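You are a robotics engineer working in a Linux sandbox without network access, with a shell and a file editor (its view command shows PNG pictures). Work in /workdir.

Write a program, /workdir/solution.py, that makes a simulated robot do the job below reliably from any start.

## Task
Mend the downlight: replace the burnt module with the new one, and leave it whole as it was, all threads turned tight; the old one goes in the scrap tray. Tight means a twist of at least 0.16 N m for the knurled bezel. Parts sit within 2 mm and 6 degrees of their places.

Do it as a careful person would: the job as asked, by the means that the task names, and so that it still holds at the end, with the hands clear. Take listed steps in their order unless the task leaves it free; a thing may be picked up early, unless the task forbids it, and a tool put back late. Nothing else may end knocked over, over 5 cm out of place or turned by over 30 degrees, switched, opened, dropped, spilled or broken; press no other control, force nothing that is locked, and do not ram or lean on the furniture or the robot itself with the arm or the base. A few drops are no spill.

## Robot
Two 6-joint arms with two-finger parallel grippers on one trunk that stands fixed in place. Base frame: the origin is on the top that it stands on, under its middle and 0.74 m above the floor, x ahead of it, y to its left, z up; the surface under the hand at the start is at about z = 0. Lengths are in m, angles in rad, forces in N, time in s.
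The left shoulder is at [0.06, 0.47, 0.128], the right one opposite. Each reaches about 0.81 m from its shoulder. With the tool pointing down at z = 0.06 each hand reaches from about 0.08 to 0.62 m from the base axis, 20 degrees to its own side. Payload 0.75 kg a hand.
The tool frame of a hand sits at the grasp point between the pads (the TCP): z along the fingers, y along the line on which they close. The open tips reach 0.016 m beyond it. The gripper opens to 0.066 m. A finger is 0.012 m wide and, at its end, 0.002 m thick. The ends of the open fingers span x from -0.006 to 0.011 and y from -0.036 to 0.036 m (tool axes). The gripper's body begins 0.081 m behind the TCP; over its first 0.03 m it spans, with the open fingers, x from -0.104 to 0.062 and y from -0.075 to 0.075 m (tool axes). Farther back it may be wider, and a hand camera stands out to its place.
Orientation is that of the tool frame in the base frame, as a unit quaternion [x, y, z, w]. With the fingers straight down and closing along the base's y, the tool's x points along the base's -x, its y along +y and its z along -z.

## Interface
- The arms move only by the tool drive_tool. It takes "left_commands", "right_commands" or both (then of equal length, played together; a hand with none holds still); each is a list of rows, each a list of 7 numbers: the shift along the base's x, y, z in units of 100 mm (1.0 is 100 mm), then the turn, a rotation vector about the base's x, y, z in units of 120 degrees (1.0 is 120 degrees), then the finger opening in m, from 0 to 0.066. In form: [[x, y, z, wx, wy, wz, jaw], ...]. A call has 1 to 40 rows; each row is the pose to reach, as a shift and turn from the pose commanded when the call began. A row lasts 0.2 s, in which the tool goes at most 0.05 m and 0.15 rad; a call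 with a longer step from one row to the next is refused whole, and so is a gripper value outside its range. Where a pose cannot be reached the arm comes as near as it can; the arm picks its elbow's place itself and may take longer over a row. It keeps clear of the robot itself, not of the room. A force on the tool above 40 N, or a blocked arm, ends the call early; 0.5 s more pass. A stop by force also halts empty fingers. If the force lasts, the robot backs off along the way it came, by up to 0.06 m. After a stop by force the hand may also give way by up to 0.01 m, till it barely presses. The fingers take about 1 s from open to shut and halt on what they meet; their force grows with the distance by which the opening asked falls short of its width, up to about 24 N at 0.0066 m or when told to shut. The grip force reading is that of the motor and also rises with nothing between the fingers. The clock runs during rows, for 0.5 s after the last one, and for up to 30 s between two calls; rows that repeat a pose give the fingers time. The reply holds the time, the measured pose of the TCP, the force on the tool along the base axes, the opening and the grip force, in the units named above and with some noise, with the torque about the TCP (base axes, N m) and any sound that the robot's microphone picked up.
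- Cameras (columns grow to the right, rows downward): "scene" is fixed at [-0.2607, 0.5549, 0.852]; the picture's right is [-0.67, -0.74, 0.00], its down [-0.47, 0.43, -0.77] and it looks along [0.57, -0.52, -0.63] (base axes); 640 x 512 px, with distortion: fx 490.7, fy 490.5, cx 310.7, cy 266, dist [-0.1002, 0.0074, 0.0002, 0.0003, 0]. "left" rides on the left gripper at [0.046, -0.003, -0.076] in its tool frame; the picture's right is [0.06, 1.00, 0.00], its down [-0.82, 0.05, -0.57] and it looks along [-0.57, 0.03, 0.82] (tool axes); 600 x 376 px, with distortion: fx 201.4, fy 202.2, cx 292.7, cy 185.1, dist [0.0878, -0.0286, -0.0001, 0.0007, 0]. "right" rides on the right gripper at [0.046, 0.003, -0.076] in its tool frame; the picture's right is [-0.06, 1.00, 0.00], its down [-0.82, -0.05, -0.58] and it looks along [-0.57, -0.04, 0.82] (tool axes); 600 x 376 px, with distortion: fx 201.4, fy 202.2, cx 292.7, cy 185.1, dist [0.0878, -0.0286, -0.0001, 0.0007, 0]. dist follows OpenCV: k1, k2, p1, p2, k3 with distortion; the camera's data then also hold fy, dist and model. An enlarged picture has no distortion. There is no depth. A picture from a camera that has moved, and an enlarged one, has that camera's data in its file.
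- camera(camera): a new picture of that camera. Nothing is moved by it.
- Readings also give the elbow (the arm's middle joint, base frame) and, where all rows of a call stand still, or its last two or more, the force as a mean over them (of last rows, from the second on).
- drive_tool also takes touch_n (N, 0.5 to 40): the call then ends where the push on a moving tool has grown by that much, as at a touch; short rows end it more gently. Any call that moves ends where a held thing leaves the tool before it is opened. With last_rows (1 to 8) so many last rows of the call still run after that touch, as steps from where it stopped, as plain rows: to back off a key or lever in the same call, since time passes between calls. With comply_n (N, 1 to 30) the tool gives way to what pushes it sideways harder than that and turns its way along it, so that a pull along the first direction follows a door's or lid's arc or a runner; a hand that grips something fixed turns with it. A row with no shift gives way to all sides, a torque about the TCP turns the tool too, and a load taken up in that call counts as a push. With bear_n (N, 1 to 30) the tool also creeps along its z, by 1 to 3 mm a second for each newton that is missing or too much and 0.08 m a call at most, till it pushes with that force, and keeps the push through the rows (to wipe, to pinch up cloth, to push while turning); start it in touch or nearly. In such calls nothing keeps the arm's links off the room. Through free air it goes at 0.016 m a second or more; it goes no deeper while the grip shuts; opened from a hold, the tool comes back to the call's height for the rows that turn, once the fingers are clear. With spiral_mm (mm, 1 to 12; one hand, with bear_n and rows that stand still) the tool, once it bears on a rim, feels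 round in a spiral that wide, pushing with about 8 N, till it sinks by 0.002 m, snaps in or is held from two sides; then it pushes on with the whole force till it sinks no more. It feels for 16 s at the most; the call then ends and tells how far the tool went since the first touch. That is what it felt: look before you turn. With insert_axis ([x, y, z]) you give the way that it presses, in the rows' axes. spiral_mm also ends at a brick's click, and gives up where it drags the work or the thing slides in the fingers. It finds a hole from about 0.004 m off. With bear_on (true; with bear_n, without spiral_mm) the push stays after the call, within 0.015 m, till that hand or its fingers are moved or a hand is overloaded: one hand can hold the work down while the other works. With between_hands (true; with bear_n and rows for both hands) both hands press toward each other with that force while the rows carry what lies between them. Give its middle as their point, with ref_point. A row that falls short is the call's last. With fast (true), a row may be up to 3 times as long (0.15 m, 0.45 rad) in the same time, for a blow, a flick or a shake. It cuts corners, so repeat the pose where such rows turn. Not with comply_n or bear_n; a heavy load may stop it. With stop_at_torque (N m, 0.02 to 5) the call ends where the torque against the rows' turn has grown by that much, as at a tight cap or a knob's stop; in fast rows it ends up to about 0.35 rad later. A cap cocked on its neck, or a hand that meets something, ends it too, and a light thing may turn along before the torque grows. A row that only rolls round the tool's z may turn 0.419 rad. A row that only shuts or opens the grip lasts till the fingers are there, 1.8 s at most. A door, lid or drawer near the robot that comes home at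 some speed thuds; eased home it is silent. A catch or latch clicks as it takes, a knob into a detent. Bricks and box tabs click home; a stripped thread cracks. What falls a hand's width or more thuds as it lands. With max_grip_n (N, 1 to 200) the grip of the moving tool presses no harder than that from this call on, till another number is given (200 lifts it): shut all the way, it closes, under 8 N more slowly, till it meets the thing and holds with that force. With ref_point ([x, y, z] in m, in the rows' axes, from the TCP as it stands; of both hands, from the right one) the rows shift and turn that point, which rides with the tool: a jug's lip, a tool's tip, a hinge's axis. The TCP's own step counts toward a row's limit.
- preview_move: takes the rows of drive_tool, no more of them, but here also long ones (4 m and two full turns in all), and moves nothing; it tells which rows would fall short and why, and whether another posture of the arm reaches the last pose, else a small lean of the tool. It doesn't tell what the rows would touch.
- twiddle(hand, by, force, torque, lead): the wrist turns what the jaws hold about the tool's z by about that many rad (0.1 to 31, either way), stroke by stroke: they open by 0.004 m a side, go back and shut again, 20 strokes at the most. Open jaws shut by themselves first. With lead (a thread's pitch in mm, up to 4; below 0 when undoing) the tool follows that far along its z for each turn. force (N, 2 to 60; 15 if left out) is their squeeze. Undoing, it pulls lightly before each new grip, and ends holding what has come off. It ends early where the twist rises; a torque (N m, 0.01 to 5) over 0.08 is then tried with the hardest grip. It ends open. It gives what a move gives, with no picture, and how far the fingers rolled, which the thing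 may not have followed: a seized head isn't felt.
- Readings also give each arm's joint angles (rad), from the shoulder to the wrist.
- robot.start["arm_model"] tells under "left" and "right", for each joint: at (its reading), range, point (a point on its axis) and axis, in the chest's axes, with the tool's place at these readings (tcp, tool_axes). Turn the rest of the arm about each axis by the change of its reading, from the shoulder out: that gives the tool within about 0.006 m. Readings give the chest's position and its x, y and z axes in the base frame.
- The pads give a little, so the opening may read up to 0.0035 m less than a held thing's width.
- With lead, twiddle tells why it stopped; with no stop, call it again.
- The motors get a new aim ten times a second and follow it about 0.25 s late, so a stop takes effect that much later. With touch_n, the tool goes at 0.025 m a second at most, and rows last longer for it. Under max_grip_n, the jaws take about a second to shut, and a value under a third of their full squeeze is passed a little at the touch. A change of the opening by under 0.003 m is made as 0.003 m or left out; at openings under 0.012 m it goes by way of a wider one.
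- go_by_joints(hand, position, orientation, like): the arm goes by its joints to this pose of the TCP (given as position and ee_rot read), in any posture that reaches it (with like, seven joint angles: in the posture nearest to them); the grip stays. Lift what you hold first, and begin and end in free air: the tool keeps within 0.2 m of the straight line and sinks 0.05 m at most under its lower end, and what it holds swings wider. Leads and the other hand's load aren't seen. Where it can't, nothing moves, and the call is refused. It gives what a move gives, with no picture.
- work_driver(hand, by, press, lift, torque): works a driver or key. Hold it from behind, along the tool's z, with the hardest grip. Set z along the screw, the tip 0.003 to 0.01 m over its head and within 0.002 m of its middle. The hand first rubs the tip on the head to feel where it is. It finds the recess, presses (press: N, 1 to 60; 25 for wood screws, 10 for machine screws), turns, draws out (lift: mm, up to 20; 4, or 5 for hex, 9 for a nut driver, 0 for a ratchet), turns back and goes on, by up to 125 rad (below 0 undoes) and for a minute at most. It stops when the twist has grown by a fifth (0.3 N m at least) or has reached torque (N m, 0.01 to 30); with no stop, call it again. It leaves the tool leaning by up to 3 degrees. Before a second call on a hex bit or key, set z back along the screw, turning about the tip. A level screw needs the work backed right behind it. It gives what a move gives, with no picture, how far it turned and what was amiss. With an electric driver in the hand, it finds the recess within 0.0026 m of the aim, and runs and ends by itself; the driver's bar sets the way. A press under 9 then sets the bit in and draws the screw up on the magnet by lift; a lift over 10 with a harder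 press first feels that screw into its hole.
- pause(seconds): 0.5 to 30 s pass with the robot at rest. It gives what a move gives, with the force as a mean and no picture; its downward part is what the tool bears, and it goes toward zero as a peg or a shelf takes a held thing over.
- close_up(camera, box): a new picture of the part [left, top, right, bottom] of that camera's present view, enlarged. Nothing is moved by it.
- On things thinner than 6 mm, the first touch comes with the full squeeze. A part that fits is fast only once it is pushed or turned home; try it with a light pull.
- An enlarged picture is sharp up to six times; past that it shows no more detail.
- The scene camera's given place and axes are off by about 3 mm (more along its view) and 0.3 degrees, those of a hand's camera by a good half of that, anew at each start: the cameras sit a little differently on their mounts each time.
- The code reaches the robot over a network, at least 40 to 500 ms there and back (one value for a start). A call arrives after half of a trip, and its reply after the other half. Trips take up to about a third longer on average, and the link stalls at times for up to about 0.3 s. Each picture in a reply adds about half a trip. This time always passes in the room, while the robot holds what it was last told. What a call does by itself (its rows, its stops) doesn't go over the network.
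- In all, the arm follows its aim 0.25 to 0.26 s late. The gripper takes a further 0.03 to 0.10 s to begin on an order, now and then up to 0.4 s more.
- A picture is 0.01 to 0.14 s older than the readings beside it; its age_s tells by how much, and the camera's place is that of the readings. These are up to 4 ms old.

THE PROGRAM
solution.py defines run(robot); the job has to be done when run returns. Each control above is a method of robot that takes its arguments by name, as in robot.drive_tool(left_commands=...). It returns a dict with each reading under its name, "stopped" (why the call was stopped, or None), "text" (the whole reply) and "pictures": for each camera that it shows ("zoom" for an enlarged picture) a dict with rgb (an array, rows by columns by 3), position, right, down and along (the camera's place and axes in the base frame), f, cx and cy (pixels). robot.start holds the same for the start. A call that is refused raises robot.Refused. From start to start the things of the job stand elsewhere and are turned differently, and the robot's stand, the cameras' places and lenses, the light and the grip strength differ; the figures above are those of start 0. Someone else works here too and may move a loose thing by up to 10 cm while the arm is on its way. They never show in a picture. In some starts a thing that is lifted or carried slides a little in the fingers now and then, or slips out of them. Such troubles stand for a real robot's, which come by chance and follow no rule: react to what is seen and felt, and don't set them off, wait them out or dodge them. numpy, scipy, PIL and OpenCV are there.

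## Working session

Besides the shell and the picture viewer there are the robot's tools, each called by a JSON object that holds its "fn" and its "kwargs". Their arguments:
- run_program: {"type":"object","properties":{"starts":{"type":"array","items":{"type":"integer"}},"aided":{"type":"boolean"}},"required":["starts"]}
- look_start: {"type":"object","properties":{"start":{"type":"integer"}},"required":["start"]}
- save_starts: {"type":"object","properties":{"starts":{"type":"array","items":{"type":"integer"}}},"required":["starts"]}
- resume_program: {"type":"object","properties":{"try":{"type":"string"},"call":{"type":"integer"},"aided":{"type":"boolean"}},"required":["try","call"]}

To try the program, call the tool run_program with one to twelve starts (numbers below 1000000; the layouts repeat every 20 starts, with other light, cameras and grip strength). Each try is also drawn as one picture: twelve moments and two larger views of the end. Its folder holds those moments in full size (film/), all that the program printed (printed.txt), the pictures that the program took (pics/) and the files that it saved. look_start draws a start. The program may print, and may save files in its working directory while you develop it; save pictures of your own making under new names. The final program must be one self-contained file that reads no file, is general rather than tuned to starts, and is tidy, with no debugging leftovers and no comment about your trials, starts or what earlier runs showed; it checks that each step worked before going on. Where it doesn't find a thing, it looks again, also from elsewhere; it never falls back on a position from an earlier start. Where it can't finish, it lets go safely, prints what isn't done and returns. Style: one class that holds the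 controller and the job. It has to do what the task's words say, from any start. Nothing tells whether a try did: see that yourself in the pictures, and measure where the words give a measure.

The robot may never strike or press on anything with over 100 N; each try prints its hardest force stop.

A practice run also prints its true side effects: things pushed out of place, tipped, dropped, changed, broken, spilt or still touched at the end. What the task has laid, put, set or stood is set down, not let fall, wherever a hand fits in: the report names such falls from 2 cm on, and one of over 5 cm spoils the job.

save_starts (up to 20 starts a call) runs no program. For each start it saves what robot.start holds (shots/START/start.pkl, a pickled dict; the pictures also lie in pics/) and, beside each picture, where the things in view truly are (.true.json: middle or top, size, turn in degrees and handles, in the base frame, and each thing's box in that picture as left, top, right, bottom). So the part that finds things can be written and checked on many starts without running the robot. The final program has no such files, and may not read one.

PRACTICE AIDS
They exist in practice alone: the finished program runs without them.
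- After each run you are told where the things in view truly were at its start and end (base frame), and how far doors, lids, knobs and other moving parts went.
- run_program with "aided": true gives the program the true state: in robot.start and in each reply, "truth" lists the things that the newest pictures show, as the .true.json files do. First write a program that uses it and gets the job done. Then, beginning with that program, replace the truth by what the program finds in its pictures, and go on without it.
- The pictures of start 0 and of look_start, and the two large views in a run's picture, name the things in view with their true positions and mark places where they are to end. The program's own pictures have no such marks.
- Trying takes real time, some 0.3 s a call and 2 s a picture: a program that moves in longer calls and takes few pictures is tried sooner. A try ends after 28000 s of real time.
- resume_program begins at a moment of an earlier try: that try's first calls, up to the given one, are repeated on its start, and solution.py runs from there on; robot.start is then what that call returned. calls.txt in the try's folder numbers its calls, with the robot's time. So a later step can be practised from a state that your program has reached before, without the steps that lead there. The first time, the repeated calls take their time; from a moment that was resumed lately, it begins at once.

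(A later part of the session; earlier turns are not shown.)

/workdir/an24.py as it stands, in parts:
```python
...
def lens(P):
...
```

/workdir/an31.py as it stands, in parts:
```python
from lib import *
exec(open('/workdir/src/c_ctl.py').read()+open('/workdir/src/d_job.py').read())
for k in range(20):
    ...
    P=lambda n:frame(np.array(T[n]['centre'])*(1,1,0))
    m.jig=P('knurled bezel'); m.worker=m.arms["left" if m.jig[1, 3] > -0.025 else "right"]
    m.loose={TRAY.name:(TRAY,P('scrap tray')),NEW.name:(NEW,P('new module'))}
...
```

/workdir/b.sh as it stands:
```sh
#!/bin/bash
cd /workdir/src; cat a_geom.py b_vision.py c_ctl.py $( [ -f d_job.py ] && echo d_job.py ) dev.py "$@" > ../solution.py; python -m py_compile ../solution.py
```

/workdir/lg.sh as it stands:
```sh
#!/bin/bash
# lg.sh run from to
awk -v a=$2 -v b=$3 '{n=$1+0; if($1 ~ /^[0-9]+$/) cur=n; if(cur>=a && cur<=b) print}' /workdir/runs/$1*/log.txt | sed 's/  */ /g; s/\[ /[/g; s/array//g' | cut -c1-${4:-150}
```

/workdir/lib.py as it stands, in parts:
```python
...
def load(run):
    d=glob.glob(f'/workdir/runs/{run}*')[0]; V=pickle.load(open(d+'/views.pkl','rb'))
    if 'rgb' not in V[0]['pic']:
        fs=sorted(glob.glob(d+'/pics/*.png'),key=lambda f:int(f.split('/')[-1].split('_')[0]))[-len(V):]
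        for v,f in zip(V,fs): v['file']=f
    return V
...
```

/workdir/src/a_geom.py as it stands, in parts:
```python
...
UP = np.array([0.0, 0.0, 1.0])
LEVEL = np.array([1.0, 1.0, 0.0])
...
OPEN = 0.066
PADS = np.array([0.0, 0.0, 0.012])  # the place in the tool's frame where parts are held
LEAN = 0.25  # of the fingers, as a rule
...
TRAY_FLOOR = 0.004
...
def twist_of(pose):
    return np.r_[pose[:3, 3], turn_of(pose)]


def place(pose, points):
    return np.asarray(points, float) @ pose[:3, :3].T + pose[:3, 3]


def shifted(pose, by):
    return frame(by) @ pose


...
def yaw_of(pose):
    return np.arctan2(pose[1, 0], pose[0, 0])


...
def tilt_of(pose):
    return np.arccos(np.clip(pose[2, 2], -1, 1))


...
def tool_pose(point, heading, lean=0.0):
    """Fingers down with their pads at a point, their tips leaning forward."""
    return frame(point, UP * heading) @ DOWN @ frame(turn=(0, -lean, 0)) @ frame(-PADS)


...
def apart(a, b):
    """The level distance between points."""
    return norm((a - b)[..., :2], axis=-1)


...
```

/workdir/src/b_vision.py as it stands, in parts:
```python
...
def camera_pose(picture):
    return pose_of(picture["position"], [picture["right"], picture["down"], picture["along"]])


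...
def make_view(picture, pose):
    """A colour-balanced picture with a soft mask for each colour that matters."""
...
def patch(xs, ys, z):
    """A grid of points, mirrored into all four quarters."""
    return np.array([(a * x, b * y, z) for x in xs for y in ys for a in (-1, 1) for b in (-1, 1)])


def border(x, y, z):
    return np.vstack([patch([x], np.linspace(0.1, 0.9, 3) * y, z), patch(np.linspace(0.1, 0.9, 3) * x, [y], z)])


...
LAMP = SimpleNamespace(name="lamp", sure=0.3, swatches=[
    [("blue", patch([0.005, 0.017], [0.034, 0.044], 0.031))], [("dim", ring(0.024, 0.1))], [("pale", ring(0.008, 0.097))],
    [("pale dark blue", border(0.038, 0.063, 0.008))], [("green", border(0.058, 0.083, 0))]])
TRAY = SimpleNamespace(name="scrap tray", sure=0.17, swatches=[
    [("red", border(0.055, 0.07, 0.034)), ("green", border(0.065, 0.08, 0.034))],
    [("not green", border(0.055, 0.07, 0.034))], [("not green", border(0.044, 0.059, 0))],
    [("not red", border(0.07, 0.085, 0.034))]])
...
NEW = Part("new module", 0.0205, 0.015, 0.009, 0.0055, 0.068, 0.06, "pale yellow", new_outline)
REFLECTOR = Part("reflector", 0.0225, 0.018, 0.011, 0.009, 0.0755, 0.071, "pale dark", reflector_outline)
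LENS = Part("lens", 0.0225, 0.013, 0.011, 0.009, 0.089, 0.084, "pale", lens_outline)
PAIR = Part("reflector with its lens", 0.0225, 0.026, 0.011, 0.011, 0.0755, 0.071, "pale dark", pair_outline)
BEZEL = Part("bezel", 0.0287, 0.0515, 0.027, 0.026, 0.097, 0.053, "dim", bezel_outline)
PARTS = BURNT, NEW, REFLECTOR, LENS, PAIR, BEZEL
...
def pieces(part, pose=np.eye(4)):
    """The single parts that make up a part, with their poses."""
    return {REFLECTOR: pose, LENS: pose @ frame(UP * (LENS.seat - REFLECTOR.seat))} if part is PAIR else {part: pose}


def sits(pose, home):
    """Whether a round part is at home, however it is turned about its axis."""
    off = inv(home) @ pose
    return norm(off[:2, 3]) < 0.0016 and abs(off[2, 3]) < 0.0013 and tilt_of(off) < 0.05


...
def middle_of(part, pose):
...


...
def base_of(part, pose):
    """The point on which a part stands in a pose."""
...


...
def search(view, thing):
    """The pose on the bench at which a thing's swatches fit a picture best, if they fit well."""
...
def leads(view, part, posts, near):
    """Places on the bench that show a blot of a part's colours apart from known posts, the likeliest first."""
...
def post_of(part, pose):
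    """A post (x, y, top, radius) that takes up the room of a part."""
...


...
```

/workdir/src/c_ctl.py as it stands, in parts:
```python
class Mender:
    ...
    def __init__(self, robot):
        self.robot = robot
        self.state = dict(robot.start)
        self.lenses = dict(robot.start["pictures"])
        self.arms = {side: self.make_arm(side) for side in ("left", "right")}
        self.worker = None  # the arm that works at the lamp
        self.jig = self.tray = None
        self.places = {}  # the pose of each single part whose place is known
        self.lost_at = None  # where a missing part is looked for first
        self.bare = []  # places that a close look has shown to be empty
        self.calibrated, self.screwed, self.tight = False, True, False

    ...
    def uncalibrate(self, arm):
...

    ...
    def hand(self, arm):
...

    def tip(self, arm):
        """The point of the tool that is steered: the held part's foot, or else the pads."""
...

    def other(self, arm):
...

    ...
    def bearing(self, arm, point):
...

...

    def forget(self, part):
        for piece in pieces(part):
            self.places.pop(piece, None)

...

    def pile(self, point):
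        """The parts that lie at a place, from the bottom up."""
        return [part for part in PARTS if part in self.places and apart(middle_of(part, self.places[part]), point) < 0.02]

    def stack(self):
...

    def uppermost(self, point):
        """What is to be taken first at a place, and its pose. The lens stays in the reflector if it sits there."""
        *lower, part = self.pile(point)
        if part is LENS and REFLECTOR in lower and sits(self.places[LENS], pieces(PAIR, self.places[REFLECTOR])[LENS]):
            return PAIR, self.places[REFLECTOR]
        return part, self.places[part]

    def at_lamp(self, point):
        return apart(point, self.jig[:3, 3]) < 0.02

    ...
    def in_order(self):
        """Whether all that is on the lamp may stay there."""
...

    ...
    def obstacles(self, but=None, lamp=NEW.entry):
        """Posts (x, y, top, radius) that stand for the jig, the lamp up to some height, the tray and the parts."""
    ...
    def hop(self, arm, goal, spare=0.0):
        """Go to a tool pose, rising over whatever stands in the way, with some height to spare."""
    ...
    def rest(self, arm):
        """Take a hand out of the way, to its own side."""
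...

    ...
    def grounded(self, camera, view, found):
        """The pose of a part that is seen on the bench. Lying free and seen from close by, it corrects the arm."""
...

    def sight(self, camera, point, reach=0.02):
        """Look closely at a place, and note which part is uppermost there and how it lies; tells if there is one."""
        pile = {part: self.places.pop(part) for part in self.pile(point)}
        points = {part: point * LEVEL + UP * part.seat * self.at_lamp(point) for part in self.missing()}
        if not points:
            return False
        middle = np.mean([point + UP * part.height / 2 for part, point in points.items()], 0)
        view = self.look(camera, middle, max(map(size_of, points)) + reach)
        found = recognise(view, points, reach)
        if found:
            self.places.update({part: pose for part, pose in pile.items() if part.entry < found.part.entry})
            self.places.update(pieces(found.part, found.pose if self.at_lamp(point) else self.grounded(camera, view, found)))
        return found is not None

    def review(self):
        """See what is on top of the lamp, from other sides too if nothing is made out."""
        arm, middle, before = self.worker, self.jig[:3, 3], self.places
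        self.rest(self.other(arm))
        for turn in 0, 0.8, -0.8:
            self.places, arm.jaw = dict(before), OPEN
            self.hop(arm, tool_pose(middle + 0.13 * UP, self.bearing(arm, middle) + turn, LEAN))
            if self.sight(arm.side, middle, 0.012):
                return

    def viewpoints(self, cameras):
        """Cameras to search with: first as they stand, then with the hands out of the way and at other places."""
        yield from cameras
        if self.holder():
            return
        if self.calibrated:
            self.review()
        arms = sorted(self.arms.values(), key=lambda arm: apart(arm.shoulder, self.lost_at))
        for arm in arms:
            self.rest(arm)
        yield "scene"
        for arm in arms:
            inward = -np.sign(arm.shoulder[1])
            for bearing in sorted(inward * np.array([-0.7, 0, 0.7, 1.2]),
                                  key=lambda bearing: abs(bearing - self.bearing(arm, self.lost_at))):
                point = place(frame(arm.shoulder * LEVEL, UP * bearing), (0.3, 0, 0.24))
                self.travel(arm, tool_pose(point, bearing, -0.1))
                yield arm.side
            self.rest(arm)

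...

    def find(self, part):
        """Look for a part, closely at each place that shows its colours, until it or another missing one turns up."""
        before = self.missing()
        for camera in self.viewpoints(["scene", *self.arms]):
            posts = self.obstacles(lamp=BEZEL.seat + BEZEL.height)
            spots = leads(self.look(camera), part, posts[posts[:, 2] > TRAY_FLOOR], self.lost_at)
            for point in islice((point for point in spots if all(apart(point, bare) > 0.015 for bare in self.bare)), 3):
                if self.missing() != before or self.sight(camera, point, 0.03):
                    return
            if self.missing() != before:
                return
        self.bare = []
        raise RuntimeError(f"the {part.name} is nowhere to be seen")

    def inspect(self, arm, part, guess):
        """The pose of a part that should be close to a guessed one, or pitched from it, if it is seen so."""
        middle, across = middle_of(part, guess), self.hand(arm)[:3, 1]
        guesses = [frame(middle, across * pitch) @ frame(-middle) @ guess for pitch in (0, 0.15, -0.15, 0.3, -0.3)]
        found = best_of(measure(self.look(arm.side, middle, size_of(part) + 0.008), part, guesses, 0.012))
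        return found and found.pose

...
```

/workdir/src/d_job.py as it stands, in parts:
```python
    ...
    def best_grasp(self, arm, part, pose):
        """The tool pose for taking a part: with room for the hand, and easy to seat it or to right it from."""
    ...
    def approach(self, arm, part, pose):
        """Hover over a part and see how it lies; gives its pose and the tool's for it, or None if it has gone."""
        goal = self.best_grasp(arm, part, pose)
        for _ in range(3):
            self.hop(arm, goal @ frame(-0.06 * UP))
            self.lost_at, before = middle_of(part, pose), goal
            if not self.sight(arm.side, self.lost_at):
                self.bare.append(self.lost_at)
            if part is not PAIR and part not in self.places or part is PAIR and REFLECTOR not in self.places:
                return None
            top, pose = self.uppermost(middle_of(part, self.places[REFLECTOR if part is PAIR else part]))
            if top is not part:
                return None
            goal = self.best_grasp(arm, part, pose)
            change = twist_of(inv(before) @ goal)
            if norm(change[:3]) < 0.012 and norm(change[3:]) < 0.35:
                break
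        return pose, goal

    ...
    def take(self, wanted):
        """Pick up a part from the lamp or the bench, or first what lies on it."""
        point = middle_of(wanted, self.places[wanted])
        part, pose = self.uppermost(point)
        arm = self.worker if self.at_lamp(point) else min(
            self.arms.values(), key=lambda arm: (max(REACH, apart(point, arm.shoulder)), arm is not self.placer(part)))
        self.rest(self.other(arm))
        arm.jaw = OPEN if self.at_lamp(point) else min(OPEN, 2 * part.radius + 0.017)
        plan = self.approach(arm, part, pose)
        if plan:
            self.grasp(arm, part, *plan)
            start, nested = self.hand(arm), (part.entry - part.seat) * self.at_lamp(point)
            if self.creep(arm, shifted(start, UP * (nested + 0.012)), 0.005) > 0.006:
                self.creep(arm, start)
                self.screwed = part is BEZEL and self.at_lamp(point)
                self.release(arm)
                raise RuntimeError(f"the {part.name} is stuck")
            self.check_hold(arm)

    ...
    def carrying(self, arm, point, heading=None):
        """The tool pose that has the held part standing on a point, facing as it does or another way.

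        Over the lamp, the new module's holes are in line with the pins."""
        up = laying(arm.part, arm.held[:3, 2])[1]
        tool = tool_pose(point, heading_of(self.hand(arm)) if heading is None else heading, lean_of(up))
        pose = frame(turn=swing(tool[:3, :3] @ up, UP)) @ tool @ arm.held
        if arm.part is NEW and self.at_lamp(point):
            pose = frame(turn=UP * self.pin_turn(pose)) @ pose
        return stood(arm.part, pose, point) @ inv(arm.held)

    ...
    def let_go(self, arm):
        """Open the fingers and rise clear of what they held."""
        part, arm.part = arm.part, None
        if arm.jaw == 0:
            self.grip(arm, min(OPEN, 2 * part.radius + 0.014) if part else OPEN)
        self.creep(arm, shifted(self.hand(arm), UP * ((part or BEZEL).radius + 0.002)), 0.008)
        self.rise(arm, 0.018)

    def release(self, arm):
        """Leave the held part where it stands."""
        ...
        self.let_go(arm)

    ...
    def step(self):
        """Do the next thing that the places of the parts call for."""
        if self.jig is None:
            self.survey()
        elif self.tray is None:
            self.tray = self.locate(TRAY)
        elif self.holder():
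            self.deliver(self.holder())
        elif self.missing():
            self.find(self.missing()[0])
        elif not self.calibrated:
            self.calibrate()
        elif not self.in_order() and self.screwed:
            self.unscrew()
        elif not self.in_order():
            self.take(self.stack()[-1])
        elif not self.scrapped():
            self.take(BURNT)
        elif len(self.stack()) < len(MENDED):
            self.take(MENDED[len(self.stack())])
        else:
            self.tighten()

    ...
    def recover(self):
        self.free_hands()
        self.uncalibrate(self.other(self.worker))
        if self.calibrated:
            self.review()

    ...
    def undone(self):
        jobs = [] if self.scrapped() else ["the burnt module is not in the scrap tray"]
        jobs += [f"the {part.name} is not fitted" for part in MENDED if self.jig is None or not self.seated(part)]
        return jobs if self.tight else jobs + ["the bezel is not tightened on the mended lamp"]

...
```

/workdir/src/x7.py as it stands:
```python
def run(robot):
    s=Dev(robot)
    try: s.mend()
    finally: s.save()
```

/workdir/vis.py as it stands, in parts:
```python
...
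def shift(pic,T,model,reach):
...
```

```bash
cd /workdir; python - <<'E'
def rep(a,b):
    global s
    assert s.count(a)==1,a
    s=s.replace(a,b)
def cut(a,b,new):
    global s
    i=s.index(a); j=s.index(b,i) if b else len(s)
    s=s[:i]+new+s[j:]
s=open('src/c_ctl.py').read()
rep("self.lost_at = None  #","self.lost_at = np.array([0.3, 0, 0])  #")
cut("    def sight(self","    def viewpoints",'''    def sight(self, camera, point, reach=0.02):
        """Look closely at a place, and note which part is uppermost there and how it lies; gives that part, if any."""
        pile = self.pile(point)
        points = {part: point * LEVEL + UP * part.seat * self.at_lamp(point) for part in self.missing(pile)}
        if not points:
            return None
        middle = np.mean([foot + UP * part.height / 2 for part, foot in points.items()], 0)
        view = self.look(camera, middle, max(map(size_of, points)) + reach)
        found = recognise(view, points, reach)
        if found:
            self.forget(*(part for part in pile if part.entry >= found.part.entry))
            pose = found.pose if self.at_lamp(point) else self.grounded(camera, view, found)
            self.places.update(pieces(found.part, pose))
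        return found and found.part

    def review(self):
        """See what is on top of the lamp; it is taken to be empty if nothing shows from three sides."""
        arm, middle = self.worker, self.jig[:3, 3]
        self.rest(self.other(arm))
        arm.jaw = OPEN
        for turn in 0, 0.8, -0.8:
            self.hop(arm, tool_pose(middle + 0.13 * UP, self.bearing(arm, middle) + turn, LEAN))
            if self.sight(arm.side, middle, 0.012):
                return
        self.forget(*self.stack())

''')
cut("    def forget(self","    def pile(",'''    def forget(self, *parts):
        for part in parts:
            for piece in pieces(part):
                self.places.pop(piece, None)

    def missing(self, doubted=()):
        """The parts that are neither in a hand nor at a known place that is not in doubt."""
        known = {*self.places, *(piece for arm in self.arms.values() for piece in pieces(arm.part))} - set(doubted)
        return [part for part in PARTS if known.isdisjoint(pieces(part))]

''')
cut("    def uppermost(self","    def at_lamp",'''    def uppermost(self, part):
        """What is to be taken first at a part's place, and its pose. The lens stays in the reflector if it sits there."""
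        part = LENS if part is PAIR else part
        *lower, top = self.pile(middle_of(part, self.places[part]))
        if top is LENS and REFLECTOR in lower and sits(self.places[LENS], pieces(PAIR, self.places[REFLECTOR])[LENS]):
            return PAIR, self.places[REFLECTOR]
        return top, self.places[top]

''')
cut("    def find(self","    def inspect",'''    def scan(self, camera, part):
        """Look closely at the likeliest places that show a part's colours, until some missing part turns up."""
        posts = self.obstacles(lamp=BEZEL.seat + BEZEL.height)
        points = leads(self.look(camera), part, posts[posts[:, 2] > TRAY_FLOOR], self.lost_at)
        points = (point for point in points if all(apart(point, bare) > 0.015 for bare in self.bare))
        return any(self.sight(camera, point, 0.03) for point in islice(points, 3))

    def find(self):
        """Find one of the missing parts."""
        missing = self.missing()
        for camera in self.viewpoints(["scene", *self.arms]):
            if self.missing() != missing or self.scan(camera, missing[0]):
                return
        self.bare = []
        raise RuntimeError(f"the {missing[0].name} is nowhere to be seen")

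''')
open('src/c_ctl.py','w').write(s)
s=open('src/d_job.py').read()
cut("            if not self.sight(arm.side, self.lost_at):","            goal = self.best_grasp(arm, part, pose)\n            change",'''            seen = self.sight(arm.side, self.lost_at)
            if not seen:
                self.forget(part)
                self.bare.append(self.lost_at)
                return None
            top, pose = self.uppermost(seen)
            if top is not part:
                return None
''')
rep('''        point = middle_of(wanted, self.places[wanted])
        part, pose = self.uppermost(point)
''','''        part, pose = self.uppermost(wanted)
        point = middle_of(part, pose)
''')
rep('''        self.release(arm)
        self.sight(arm.side, self.lost_at)
''','''        part = arm.part
        self.release(arm)
        if not self.sight(arm.side, self.lost_at):
            self.forget(part)
''')
rep("self.find(self.missing()[0])","self.find()")
rep("elif not self.in_order() and self.screwed:","elif not self.in_order() and self.screwed and BEZEL in self.stack():")
rep('''        self.uncalibrate(self.other(self.worker))
        if self.calibrated:
''','''        if self.calibrated:
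            self.uncalibrate(self.other(self.worker))
''')
open('src/d_job.py','w').write(s)
E
cat > src/dev.py <<'E'

import pickle, base64
np.set_printoptions(precision=2, suppress=True, linewidth=170)
NAMED={p.name:p for p in PARTS}
LOG=open('log.txt','w'); _print=print
def print(*a,**k):
    _print(*a,**k)
    if 'file' not in k: _print(*a,file=LOG,flush=True)
_recognise=recognise; LAST={}
def recognise(view,points,reach):
    f=_recognise(view,points,reach); LAST.update(found=f,points=points,reach=reach); return f
class Dev(Mender):
    def __init__(s, robot, load=None):
        s.log=[]; s.views=[]; s.n=0; s.depth=0; s.k=0
        if load:
            d=pickle.loads(base64.b64decode(load)); s.__dict__.update(d); s.robot=robot; s.state=dict(robot.start); s.depth=0
            s.places={NAMED[n]:p for n,p in s.places.items()}
            for a in s.arms.values(): a.part=a.part and NAMED[a.part]
            for k,l in s.lenses.items(): l['rgb']=np.zeros(l['rgb'],np.uint8)
            s.ask('pause',seconds=.5)
        else: super().__init__(robot)
    def p(s,*a): print(f'{s.n:3d} {s.state.get("clock",0):5.0f}'+'  '*s.depth,*a,file=LOG,flush=True)
    def ask(s, control, **a):
        r=super().ask(control, **a); s.n+=1
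        s.log.append((control,a,{k:v for k,v in r.items() if k not in('pictures','text')}))
        x=[l for l in r['text'].split('\n') if l and not l.startswith(('left','right','chest','clock')) and control in('drive_tool','pause')]
        if x: s.p('>>',x)
        return r
    def mark(s):
        d={k:v for k,v in s.__dict__.items() if k not in('robot','state','log','views','places','arms','worker')}
        d['arms']={k:SimpleNamespace(**{**vars(a),'part':a.part and a.part.name}) for k,a in s.arms.items()}; d['worker']=s.worker and d['arms'][s.worker.side]
        d['places']={p.name:x for p,x in s.places.items()}
        d['lenses']={k:{**l,'rgb':np.shape(l['rgb'])} for k,l in s.lenses.items()}
        open('marks.txt','a').write(f'{s.n} '+base64.b64encode(pickle.dumps(d)).decode()+'\n')
    def works(s,action):
        s.mark(); s.p('====',action.__name__,{p.name[:4]:(middle_of(p,x)*1e3).round().astype(int).tolist()+[round(np.degrees(tilt_of(x)))] for p,x in s.places.items()}); return super().works(action)
    def look(s,camera,centre=None,radius=0.):
        v=super().look(camera,centre,radius); s.views.append(dict(n=s.n,tag=camera,pic={k:x for k,x in v.lens.items() if k!='rgb'},pose=v.pose,jig=s.jig,centre=centre)); return v
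    def told(s,part,pose): return f'{part.name} at {(base_of(part,pose)-s.jig[:3,3]*s.at_lamp(pose[:3,3]))*1e3} tilt {np.degrees(tilt_of(pose)):.1f} yaw {np.degrees(yaw_of(pose)):.1f}'
    def sight(s,camera,point,reach=.02):
        LAST.clear(); r=super().sight(camera,point,reach); f=LAST.get('found')
        if LAST: s.views[-1].update(points={p.name:x for p,x in LAST['points'].items()},reach=reach,part=f and f.part.name,found=f and f.pose)
        s.p('sight',camera,point*1e3,[p.name[:4] for p in LAST.get('points',[])],f and f'share {f.share:.2f} score {f.score:.0f} '+s.told(f.part,f.pose)); return r
    def scan(s,camera,part):
        s.p('scan',camera,part.name); k=len(s.views); posts=s.obstacles(lamp=BEZEL.seat+BEZEL.height)
        try: return super().scan(camera,part)
        finally: s.views[k].update(scan=part.name,posts=posts,near=s.lost_at)
    def inspect(s,arm,part,guess):
        pose=super().inspect(arm,part,guess); s.views[-1].update(part=part.name,guess=guess,found=pose)
        s.p('inspect',None if pose is None else s.told(part,pose)+f' d {(middle_of(part,pose)-middle_of(part,guess))*1e3} {np.degrees(norm(pose[:3,2]-guess[:3,2])):.1f}'); return pose
    def correct(s,arm,view,found,known,leeway):
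        h=s.hand(arm); r=super().correct(arm,view,found,known,leeway); s.p('correct',r is not None,f'share {found.share:.2f}',twist_of(inv(h)@s.hand(arm))*1e3); return r
    def locate(s,thing,first='scene'):
        r=super().locate(thing,first); s.p('locate',thing.name,r[:2,3]*1e3,round(np.degrees(yaw_of(r)))); return r
    def nudge(s,arm,shift,turn):
        super().nudge(arm,shift,turn); s.say(arm,'. %5.1f'%(shift[2]*1e3),s.tip(arm))
    def grip(s,arm,o): super().grip(arm,o); s.say(arm,'grip')
    def roll(s,arm,angle,pace=.4,**o): r=super().roll(arm,angle,pace,**o); s.say(arm,'roll %.2f'%angle); return r
    def travel(s,arm,goal,height=None): super().travel(arm,goal,height); s.say(arm,'travel err %s'%((s.hand(arm)-goal)[:3,3]*1e3).round(1))
    def say(s,arm,t='',point=PADS):
        T=s.hand(arm); h=arm.side; P=T@arm.held if arm.part else T
        s.p(t,h[0],((place(T,point)-(0 if s.jig is None else s.jig[:3,3]))*1e3).round(1),'tilt',np.degrees(P[:2,2]).round(1),'q6 %.2f'%arm.q[5],'F',s.state[h+'_contact_force'],'M',s.state[h+'_ft_torque'],'w',s.state[h+'_grip_width'])
    def save(s): pickle.dump(s.log,open('log.pkl','wb')); pickle.dump(s.views,open('views.pkl','wb'))
def traced(name):
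    def f(s,*a,**k):
        s.p(name.upper(),*[getattr(x,'name',None) or getattr(x,'side',None) or (x if isinstance(x,(str,float)) else x*1e3 if np.shape(x)==(3,) else '') for x in a]); s.depth+=1
        try: return getattr(Mender,name)(s,*a,**k)
        finally: s.depth-=1
    setattr(Dev,name,f)
for n_ in 'survey calibrate approach grasp take let_go set_down scrap seat unload review clasp unscrew tighten snug find rest settle creep'.split(): traced(n_)
E
./b.sh x7.py; cat > an51.py <<'E'
from lib import *
import time
for s in range(int(sys.argv[1]),20,2):
    S=pickle.load(open(f'shots/{s}/start.pkl','rb')); T={}
    for f in glob.glob(f'shots/{s}/pics/*.true.json'):
        for t in json.load(open(f))['things']: T[t['name']]=t
    pic=S['pictures']['scene']; view=make_view(pic,camera_pose(pic)); t0=time.process_time()
    jig=search(view,LAMP); tray=search(view,TRAY); t1=time.process_time()
    shapes=[(jig,[UP*.1045],.026),(jig,patch([.011],[.039],.031),.015),(jig,patch([.02],[.015,.045],.009),.028),(tray,border(.053,.068,.035),.012)]
    posts=np.array([(*p,r) for pose,pts,r in shapes for p in place(pose,pts)]+[post_of(BEZEL,shifted(jig,UP*.053))])
    out=[]
    for cam in 'scene','left','right':
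        pic=S['pictures'][cam]; view=make_view(pic,camera_pose(pic))
        L=list(islice(leads(view,NEW,posts,jig[:3,3]),6)); out.append([int(apart(l,np.array(T['new module']['centre']))*1e3) for l in L])
    print(s,(jig[:2,3]-T['knurled bezel']['centre'][:2])*1e3,(tray[:2,3]-T['scrap tray'].get('centre',T['scrap tray'].get('top'))[:2])*1e3,out,'%.1f %.1f'%(t1-t0,time.process_time()-t1))
E
export OMP_NUM_THREADS=1; python an51.py 0 & python an51.py 1; wait
```

```text
0 [ 1. -2.] [3. 1.] [[3, 464, 331, 263, 280, 234], [], [18, 248, 280, 202, 522, 612]] 9.0 0.5
2 [5. 4.] [7. 7.] [[7, 451, 247, 463], [], [252, 301, 276, 203, 311, 448]] 7.4 0.3
4 [ 3. -1.] [5. 1.] [[505, 22, 380, 317, 259, 98], [374, 493], [327, 229, 278, 404]] 7.0 0.4
6 [-0.33  4.67] [-1.  5.] [[11, 303, 219, 396], [151, 299, 420], [110, 136, 282, 23, 249]] 7.1 0.4
8 [ -1.67 -13.33] [-17. -31.] [[12, 513, 511, 625, 617, 404], [314, 327, 247, 45, 296, 214], [28, 330, 318, 146]] 6.7 0.4
10 [-7.67  3.33] [-7.  9.] [[10, 160, 130, 229, 238, 213], [258, 360, 376, 14], [3, 114, 141, 67, 239]] 6.6 0.4
1 [11.  0.] [9. 7.] [[11, 317, 235, 343, 185, 526], [73, 108, 268, 326, 386], [10, 117, 70, 53, 166, 205]] 6.9 0.4
3 [-1.  2.] [-1.  3.] [[8, 260, 43, 262, 351], [252, 475, 390], [0, 173, 124, 251]] 6.1 0.4
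5 [-1.  8.] [ 1. 13.] [[4, 462, 850], [248, 244, 30, 171, 463], [5, 119, 205, 191, 468]] 7.0 0.3
7 [ 1. -2.] [3. 1.] [[4, 396, 36, 146, 315], [23, 122, 195, 316, 411], [8, 70, 194, 62, 476]] 6.6 0.3
9 [0. 6.] [2. 5.] [[8, 753, 421, 184, 422, 805], [12, 127, 414, 463], [7, 122, 144, 127, 177]] 7.2 0.4
11 [-1.  4.] [1. 5.] [[5, 292, 419, 425, 558, 682], [147, 127, 165, 122, 319, 427], [168, 216, 457, 410]] 6.3 0.3
13 [-9.  0.] [-7. -1.] [[242, 32, 375], [28, 66, 371], [13, 67, 183, 83, 172]] 6.9 0.3
15 [ 5. 16.] [ 5. 15.] [[17, 264, 504, 392, 315, 168], [225, 165, 185, 424, 353, 484], [156, 202, 246]] 7.1 0.5
17 [ 1. -6.] [ 3. -7.] [[10, 276, 399, 425], [7, 244, 412, 572], [10, 233, 136, 185, 385, 84]] 5.9 0.3
19 [ 5. -4.] [ 7. -1.] [[4, 81, 447, 85, 109, 370], [201, 282, 236, 429, 584, 323], [292, 603, 382, 510]] 6.5 0.3Traceback (most recent call last):
  File "/workdir/an51.py", line 10, in <module>
    posts=np.array([(*p,r) for pose,pts,r in shapes for p in place(pose,pts)]+[post_of(BEZEL,shifted(jig,UP*.053))])
                                                             ~~~~~^^^^^^^^^^
  File "<string>", line 54, in place
TypeError: 'NoneType' object is not subscriptable
```

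{"fn": "run_program", "kwargs": {"starts": [54,44]}}

```text
start 54: the program ran to its end; ended at 496 s after 386 calls; force stops 0; side effects: none; picture: runs/030_start54/film.png
truly, at the start (base frame, m): new module middle [0.271, 0.043, 0.008], turned 126.0 degrees; frosted lens middle [0.367, 0.0, 0.091], turned -90.0 degrees; knurled bezel middle [0.367, 0.0, 0.074], turned -90.0 degrees; scrap tray top [0.357, 0.285, 0.004], turned -87.0 degrees; scrap tray middle [0.357, 0.285, 0.018], turned -87.0 degrees; leaflet middle [0.602, -0.004, 0.133], turned -97.0 degrees
truly, at the end (base frame, m): new module middle [0.367, 0.0, 0.068], turned 90.0 degrees; round reflector middle [0.367, -0.001, 0.08], turned -90.0 degrees; frosted lens middle [0.367, -0.001, 0.091], turned -90.0 degrees; knurled bezel middle [0.367, 0.0, 0.075], turned 80.0 degrees; burnt module middle [0.359, 0.282, 0.012], turned -65.0 degrees; scrap tray top [0.357, 0.285, 0.004], turned -87.0 degrees; scrap tray middle [0.357, 0.285, 0.018], turned -87.0 degrees
Trouble: stopped in row 9 (left hand): the held thing left the tool; the commanded pose is now the measured one.
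The bezel is down and holds a twist of over 0.26 N m.
The downlight is mended.

start 44: the program ran to its end; ended at 509 s after 355 calls; force stops 0; side effects: none; picture: runs/030_start44/film.png
truly, at the start (base frame, m): new module middle [0.181, -0.297, 0.008], turned -129.0 degrees; frosted lens middle [0.317, -0.05, 0.091], turned -90.0 degrees; knurled bezel middle [0.317, -0.05, 0.074], turned -90.0 degrees; scrap tray top [0.307, 0.235, 0.004], turned -87.0 degrees; leaflet middle [0.499, -0.163, 0.133], turned -81.0 degrees; scrap tray middle [0.307, 0.235, 0.018], turned -87.0 degrees
truly, at the end (base frame, m): frosted lens middle [0.318, -0.049, 0.091], turned -90.0 degrees; knurled bezel middle [0.317, -0.05, 0.074], turned 112.0 degrees; burnt module middle [0.314, 0.231, 0.012], turned -46.0 degrees; scrap tray top [0.307, 0.235, 0.004], turned -87.0 degrees; scrap tray middle [0.307, 0.235, 0.018], turned -87.0 degrees; leaflet middle [0.499, -0.163, 0.133], turned -81.0 degrees
The bezel is down and holds a twist of over 0.30 N m.
The downlight is mended.
```

```bash
cd /workdir; cat > sm.sh <<'E'
#!/bin/bash
# sm.sh run [from to]: the log without the single moves
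./lg.sh $1 ${2:-0} ${3:-99999} ${4:-170} | grep -v -E '^ ?[0-9]+ [0-9]+ (\. |travel|roll|grip|SETTLE|CREEP|REST|LET_GO|CLASP|GRASP|APPROACH|SNUG|correct True)'
E
chmod +x sm.sh; ./sm.sh 030_start54
```

```text
 0 0 ==== step {}
 0 0 SURVEY
 1 0 locate lamp [370. 0.] 0
 3 7 ==== step {'burn': [370, 0, 68, 0], 'refl': [370, 0, 80, 0], 'lens': [370, 0, 91, 0], 'beze': [370, 0, 79, 0]}
 4 7 locate scrap tray [360. 284.] 0
 4 7 ==== step {'burn': [370, 0, 68, 0], 'refl': [370, 0, 80, 0], 'lens': [370, 0, 91, 0], 'beze': [370, 0, 79, 0]}
 4 7 FIND
 4 7 scan scene new module
 6 7 sight scene [272.5 42.5 0. ] ['new '] share 0.88 score 165 new module at [273.93 40.86 1.94] tilt 0.2 yaw -53.9
 6 7 ==== step {'burn': [370, 0, 68, 0], 'refl': [370, 0, 80, 0], 'lens': [370, 0, 91, 0], 'beze': [370, 0, 79, 0], 'new ': [274, 41, 8, 0]}
 6 7 CALIBRATE
 20 46 ==== step {'burn': [370, 0, 68, 0], 'refl': [370, 0, 80, 0], 'lens': [370, 0, 91, 0], 'beze': [370, 0, 79, 0], 'new ': [274, 41, 8, 0]}
 20 46 UNSCREW
 42 73 inspect bezel at [0.07 0.38 49.92] tilt 0.2 yaw -0.1 d [0.07 0.38 0.5 ] 0.2
 56 94 inspect bezel at [0.02 0.39 51.22] tilt 0.2 yaw -0.1 d [0.02 0.39 0.31] 0.2
 67 112 inspect bezel at [0.13 -0.03 52.91] tilt 0.2 yaw -0.1 d [0.13 -0.03 0.69] 0.2
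 78 130 inspect bezel at [-0.18 0.37 53.23] tilt 0.2 yaw -0.1 d [-0.18 0.37 -0.68] 0.2
 85 136 ==== step {'burn': [370, 0, 68, 0], 'refl': [370, 0, 80, 0], 'lens': [370, 0, 91, 0], 'beze': [370, 0, 79, 0], 'new ': [274, 41, 8, 0]}
 85 136 TAKE bezel
 87 137 sight left [369.82 0.37 79.07] ['burn', 'refl', 'lens', 'refl', 'beze'] share 0.83 score 122 bezel at [-0.37 0.11 53.45] tilt 0.2 yaw 0.0
111 164 inspect bezel at [0.65 -0.67 111.63] tilt 0.5 yaw 0.5 d [0.37 0.22 -0.24] 0.1
111 164 ==== step {'burn': [370, 0, 68, 0], 'refl': [370, 0, 80, 0], 'lens': [370, 0, 91, 0], 'new ': [274, 41, 8, 0]}
112 164 SET_DOWN left [300. 130. 0.]
113 168 >> ['stopped in row 9 (left hand): the held thing left the tool; the commanded pose is now the measured one']
Trouble: stopped in row 9 (left hand): the held thing left the tool; the commanded pose is now the measured one.
113 168 ==== recover {'burn': [370, 0, 68, 0], 'refl': [370, 0, 80, 0], 'lens': [370, 0, 91, 0], 'new ': [274, 41, 8, 0]}
121 176 REVIEW
123 178 sight left [370. 0. 0.] ['burn', 'refl', 'lens', 'refl', 'beze'] share 0.96 score 218 reflector with its lens at [-0.31 0.44 70.71] tilt 0.1 yaw -180.0
123 178 ==== step {'burn': [370, 0, 68, 0], 'new ': [274, 41, 8, 0], 'refl': [370, 0, 80, 0], 'lens': [370, 0, 90, 0]}
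123 178 FIND
123 178 scan scene bezel
125 178 sight scene [300.77 118.85 0. ] ['beze'] share 0.98 score 158 bezel at [299.83 118.95 2.18] tilt 0.1 yaw -180.0
125 178 ==== step {'burn': [370, 0, 68, 0], 'new ': [274, 41, 8, 0], 'refl': [370, 0, 80, 0], 'lens': [370, 0, 90, 0], 'beze': [300, 119, 26, 0]}
125 178 TAKE lens
127 189 sight left [369.69 0.44 83.75] ['burn', 'refl', 'lens', 'refl'] share 0.96 score 220 reflector with its lens at [-0.27 0.47 71.29] tilt 0.1 yaw 0.0
138 203 inspect reflector with its lens at [1.26 0.48 87.06] tilt 0.3 yaw -0.2 d [-0.04 0.51 -0.88] 0.2
138 203 ==== step {'burn': [370, 0, 68, 0], 'new ': [274, 41, 8, 0], 'beze': [300, 119, 26, 0]}
139 203 SET_DOWN left [250. -50. 0.]
142 207 inspect reflector with its lens at [249.07 -50.03 14.25] tilt 0.3 yaw -13.7 d [-0.31 0.58 -0.13] 0.1
153 216 sight left [248.98 -49.81 13.58] ['refl', 'lens', 'refl'] share 0.91 score 202 reflector with its lens at [248.21 -49.43 -0.68] tilt 0.7 yaw 60.5
153 216 ==== step {'burn': [370, 0, 68, 0], 'new ': [274, 41, 8, 0], 'beze': [300, 119, 26, 0], 'refl': [248, -49, 9, 0], 'lens': [248, -49, 20, 0]}
153 216 TAKE burnt module
156 223 sight left [370. 0. 67.5] ['burn'] share 0.84 score 136 burnt module at [-0.63 0.74 59.88] tilt 0.1 yaw -179.7
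172 238 inspect burnt module at [-0.89 0.45 79.8 ] tilt 0.3 yaw -179.7 d [-0.09 -0.58 -0.24] 0.1
172 238 ==== step {'new ': [274, 41, 8, 0], 'beze': [300, 119, 26, 0], 'refl': [248, -49, 9, 0], 'lens': [248, -49, 20, 0]}
172 238 SCRAP left
175 243 inspect burnt module at [363.9 281.01 66.64] tilt 1.0 yaw -155.3 d [-0.52 0.44 0.15] 0.1
176 243 locate scrap tray [360. 284.] 0
176 243 SET_DOWN left [360. 284. 4.]
178 250 inspect burnt module at [363.1 284.06 15.55] tilt 0.3 yaw -154.8 d [0.14 -0.05 -0.06] 0.2
189 259 sight left [361.9 283.06 12.48] ['burn'] share 0.78 score 119 burnt module at [361.63 282.41 5.3 ] tilt 0.2 yaw 180.0
189 259 ==== step {'new ': [274, 41, 8, 0], 'beze': [300, 119, 26, 0], 'refl': [248, -49, 9, 0], 'lens': [248, -49, 20, 0], 'burn': [362, 282, 13, 0]}
189 259 TAKE new module
193 266 sight left [273.93 40.86 7.58] ['new '] share 0.87 score 159 new module at [273.8 43.88 -0.25] tilt 0.1 yaw -53.9
203 277 inspect new module at [273.54 44.09 11.95] tilt 0.6 yaw -53.5 d [0.05 0.26 -0.45] 0.3
203 277 ==== step {'beze': [300, 119, 26, 0], 'refl': [248, -49, 9, 0], 'lens': [248, -49, 20, 0], 'burn': [362, 282, 13, 0]}
203 277 SEAT left
206 281 inspect new module at [-0.34 2.84 87.87] tilt 0.5 yaw -90.0 d [-0.04 -0.22 -0.81] 0.3
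221 294 REVIEW
223 295 sight left [370. 0. 0.] ['new '] share 0.77 score 127 new module at [-0.58 -0.15 60.24] tilt 0.1 yaw 90.0
223 295 ==== step {'beze': [300, 119, 26, 0], 'refl': [248, -49, 9, 0], 'lens': [248, -49, 20, 0], 'burn': [362, 282, 13, 0], 'new ': [369, 0, 68, 0]}
223 295 TAKE reflector
225 299 sight left [248.2 -49.41 13. ] ['refl', 'lens', 'refl'] share 0.90 score 198 reflector with its lens at [248.52 -49.36 -0.94] tilt 0.7 yaw -180.0
237 313 inspect reflector with its lens at [247.1 -47.9 10.91] tilt 0.5 yaw -180.0 d [0.11 1.33 -0.56] 0.7
237 313 ==== step {'beze': [300, 119, 26, 0], 'burn': [362, 282, 13, 0], 'new ': [369, 0, 68, 0]}
237 313 SEAT left
240 317 inspect reflector with its lens at [0.44 1.56 96.4 ] tilt 0.4 yaw -166.8 d [-0.34 0.21 -0.06] 0.0
256 331 REVIEW
258 332 sight left [370. 0. 0.] ['new ', 'refl', 'lens', 'refl'] share 0.96 score 218 reflector with its lens at [-0.06 -0.74 71.21] tilt 0.5 yaw 59.9
258 332 ==== step {'beze': [300, 119, 26, 0], 'burn': [362, 282, 13, 0], 'new ': [369, 0, 68, 0], 'refl': [370, -1, 80, 0], 'lens': [370, -1, 91, 0]}
258 332 TAKE bezel
260 339 sight left [299.83 118.95 25.78] ['beze'] share 0.97 score 157 bezel at [299.39 121.43 0.14] tilt 0.2 yaw 0.0
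272 350 inspect bezel at [298.93 121.51 12.71] tilt 0.3 yaw 0.1 d [0.14 0.57 0.55] 0.1
272 350 ==== step {'burn': [362, 282, 13, 0], 'new ': [369, 0, 68, 0], 'refl': [370, -1, 80, 0], 'lens': [370, -1, 91, 0]}
272 350 SEAT left
275 354 inspect bezel at [-1.45 4.72 114.26] tilt 0.5 yaw -0.6 d [-0.11 -0.02 0.19] 0.1
312 386 REVIEW
314 387 sight left [370. 0. 0.] ['new ', 'refl', 'lens', 'refl', 'beze'] share 0.84 score 123 bezel at [-0.23 0.29 53.31] tilt 0.2 yaw 0.0
314 387 ==== step {'burn': [362, 282, 13, 0], 'new ': [369, 0, 68, 0], 'refl': [370, -1, 80, 0], 'lens': [370, -1, 91, 0], 'beze': [370, 0, 79, 0]}
314 387 TIGHTEN
329 418 inspect bezel at [0.07 0.59 51.94] tilt 0.2 yaw -0.1 d [0.07 0.59 -0.35] 0.2
348 445 inspect bezel at [0.04 0.48 50.84] tilt 0.1 yaw -0.1 d [0.04 0.48 -0.14] 0.1
361 464 inspect bezel at [-0.08 0.37 49.32] tilt 0.2 yaw -0.1 d [-0.08 0.37 -0.49] 0.2
368 477 >> ['stopped in row 15 (left hand): the torque grew by the amount asked; the commanded pose is now the measured one']
374 481 inspect bezel at [-0.05 0.59 48.78] tilt 0.1 yaw -0.1 d [-0.05 0.59 0.34] 0.1
The bezel is down and holds a twist of over 0.26 N m.
383 489 ==== withdraw {'burn': [362, 282, 13, 0], 'new ': [369, 0, 68, 0], 'refl': [370, -1, 80, 0], 'lens': [370, -1, 91, 0], 'beze': [370, 1, 75, 0]}
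The downlight is mended.
```

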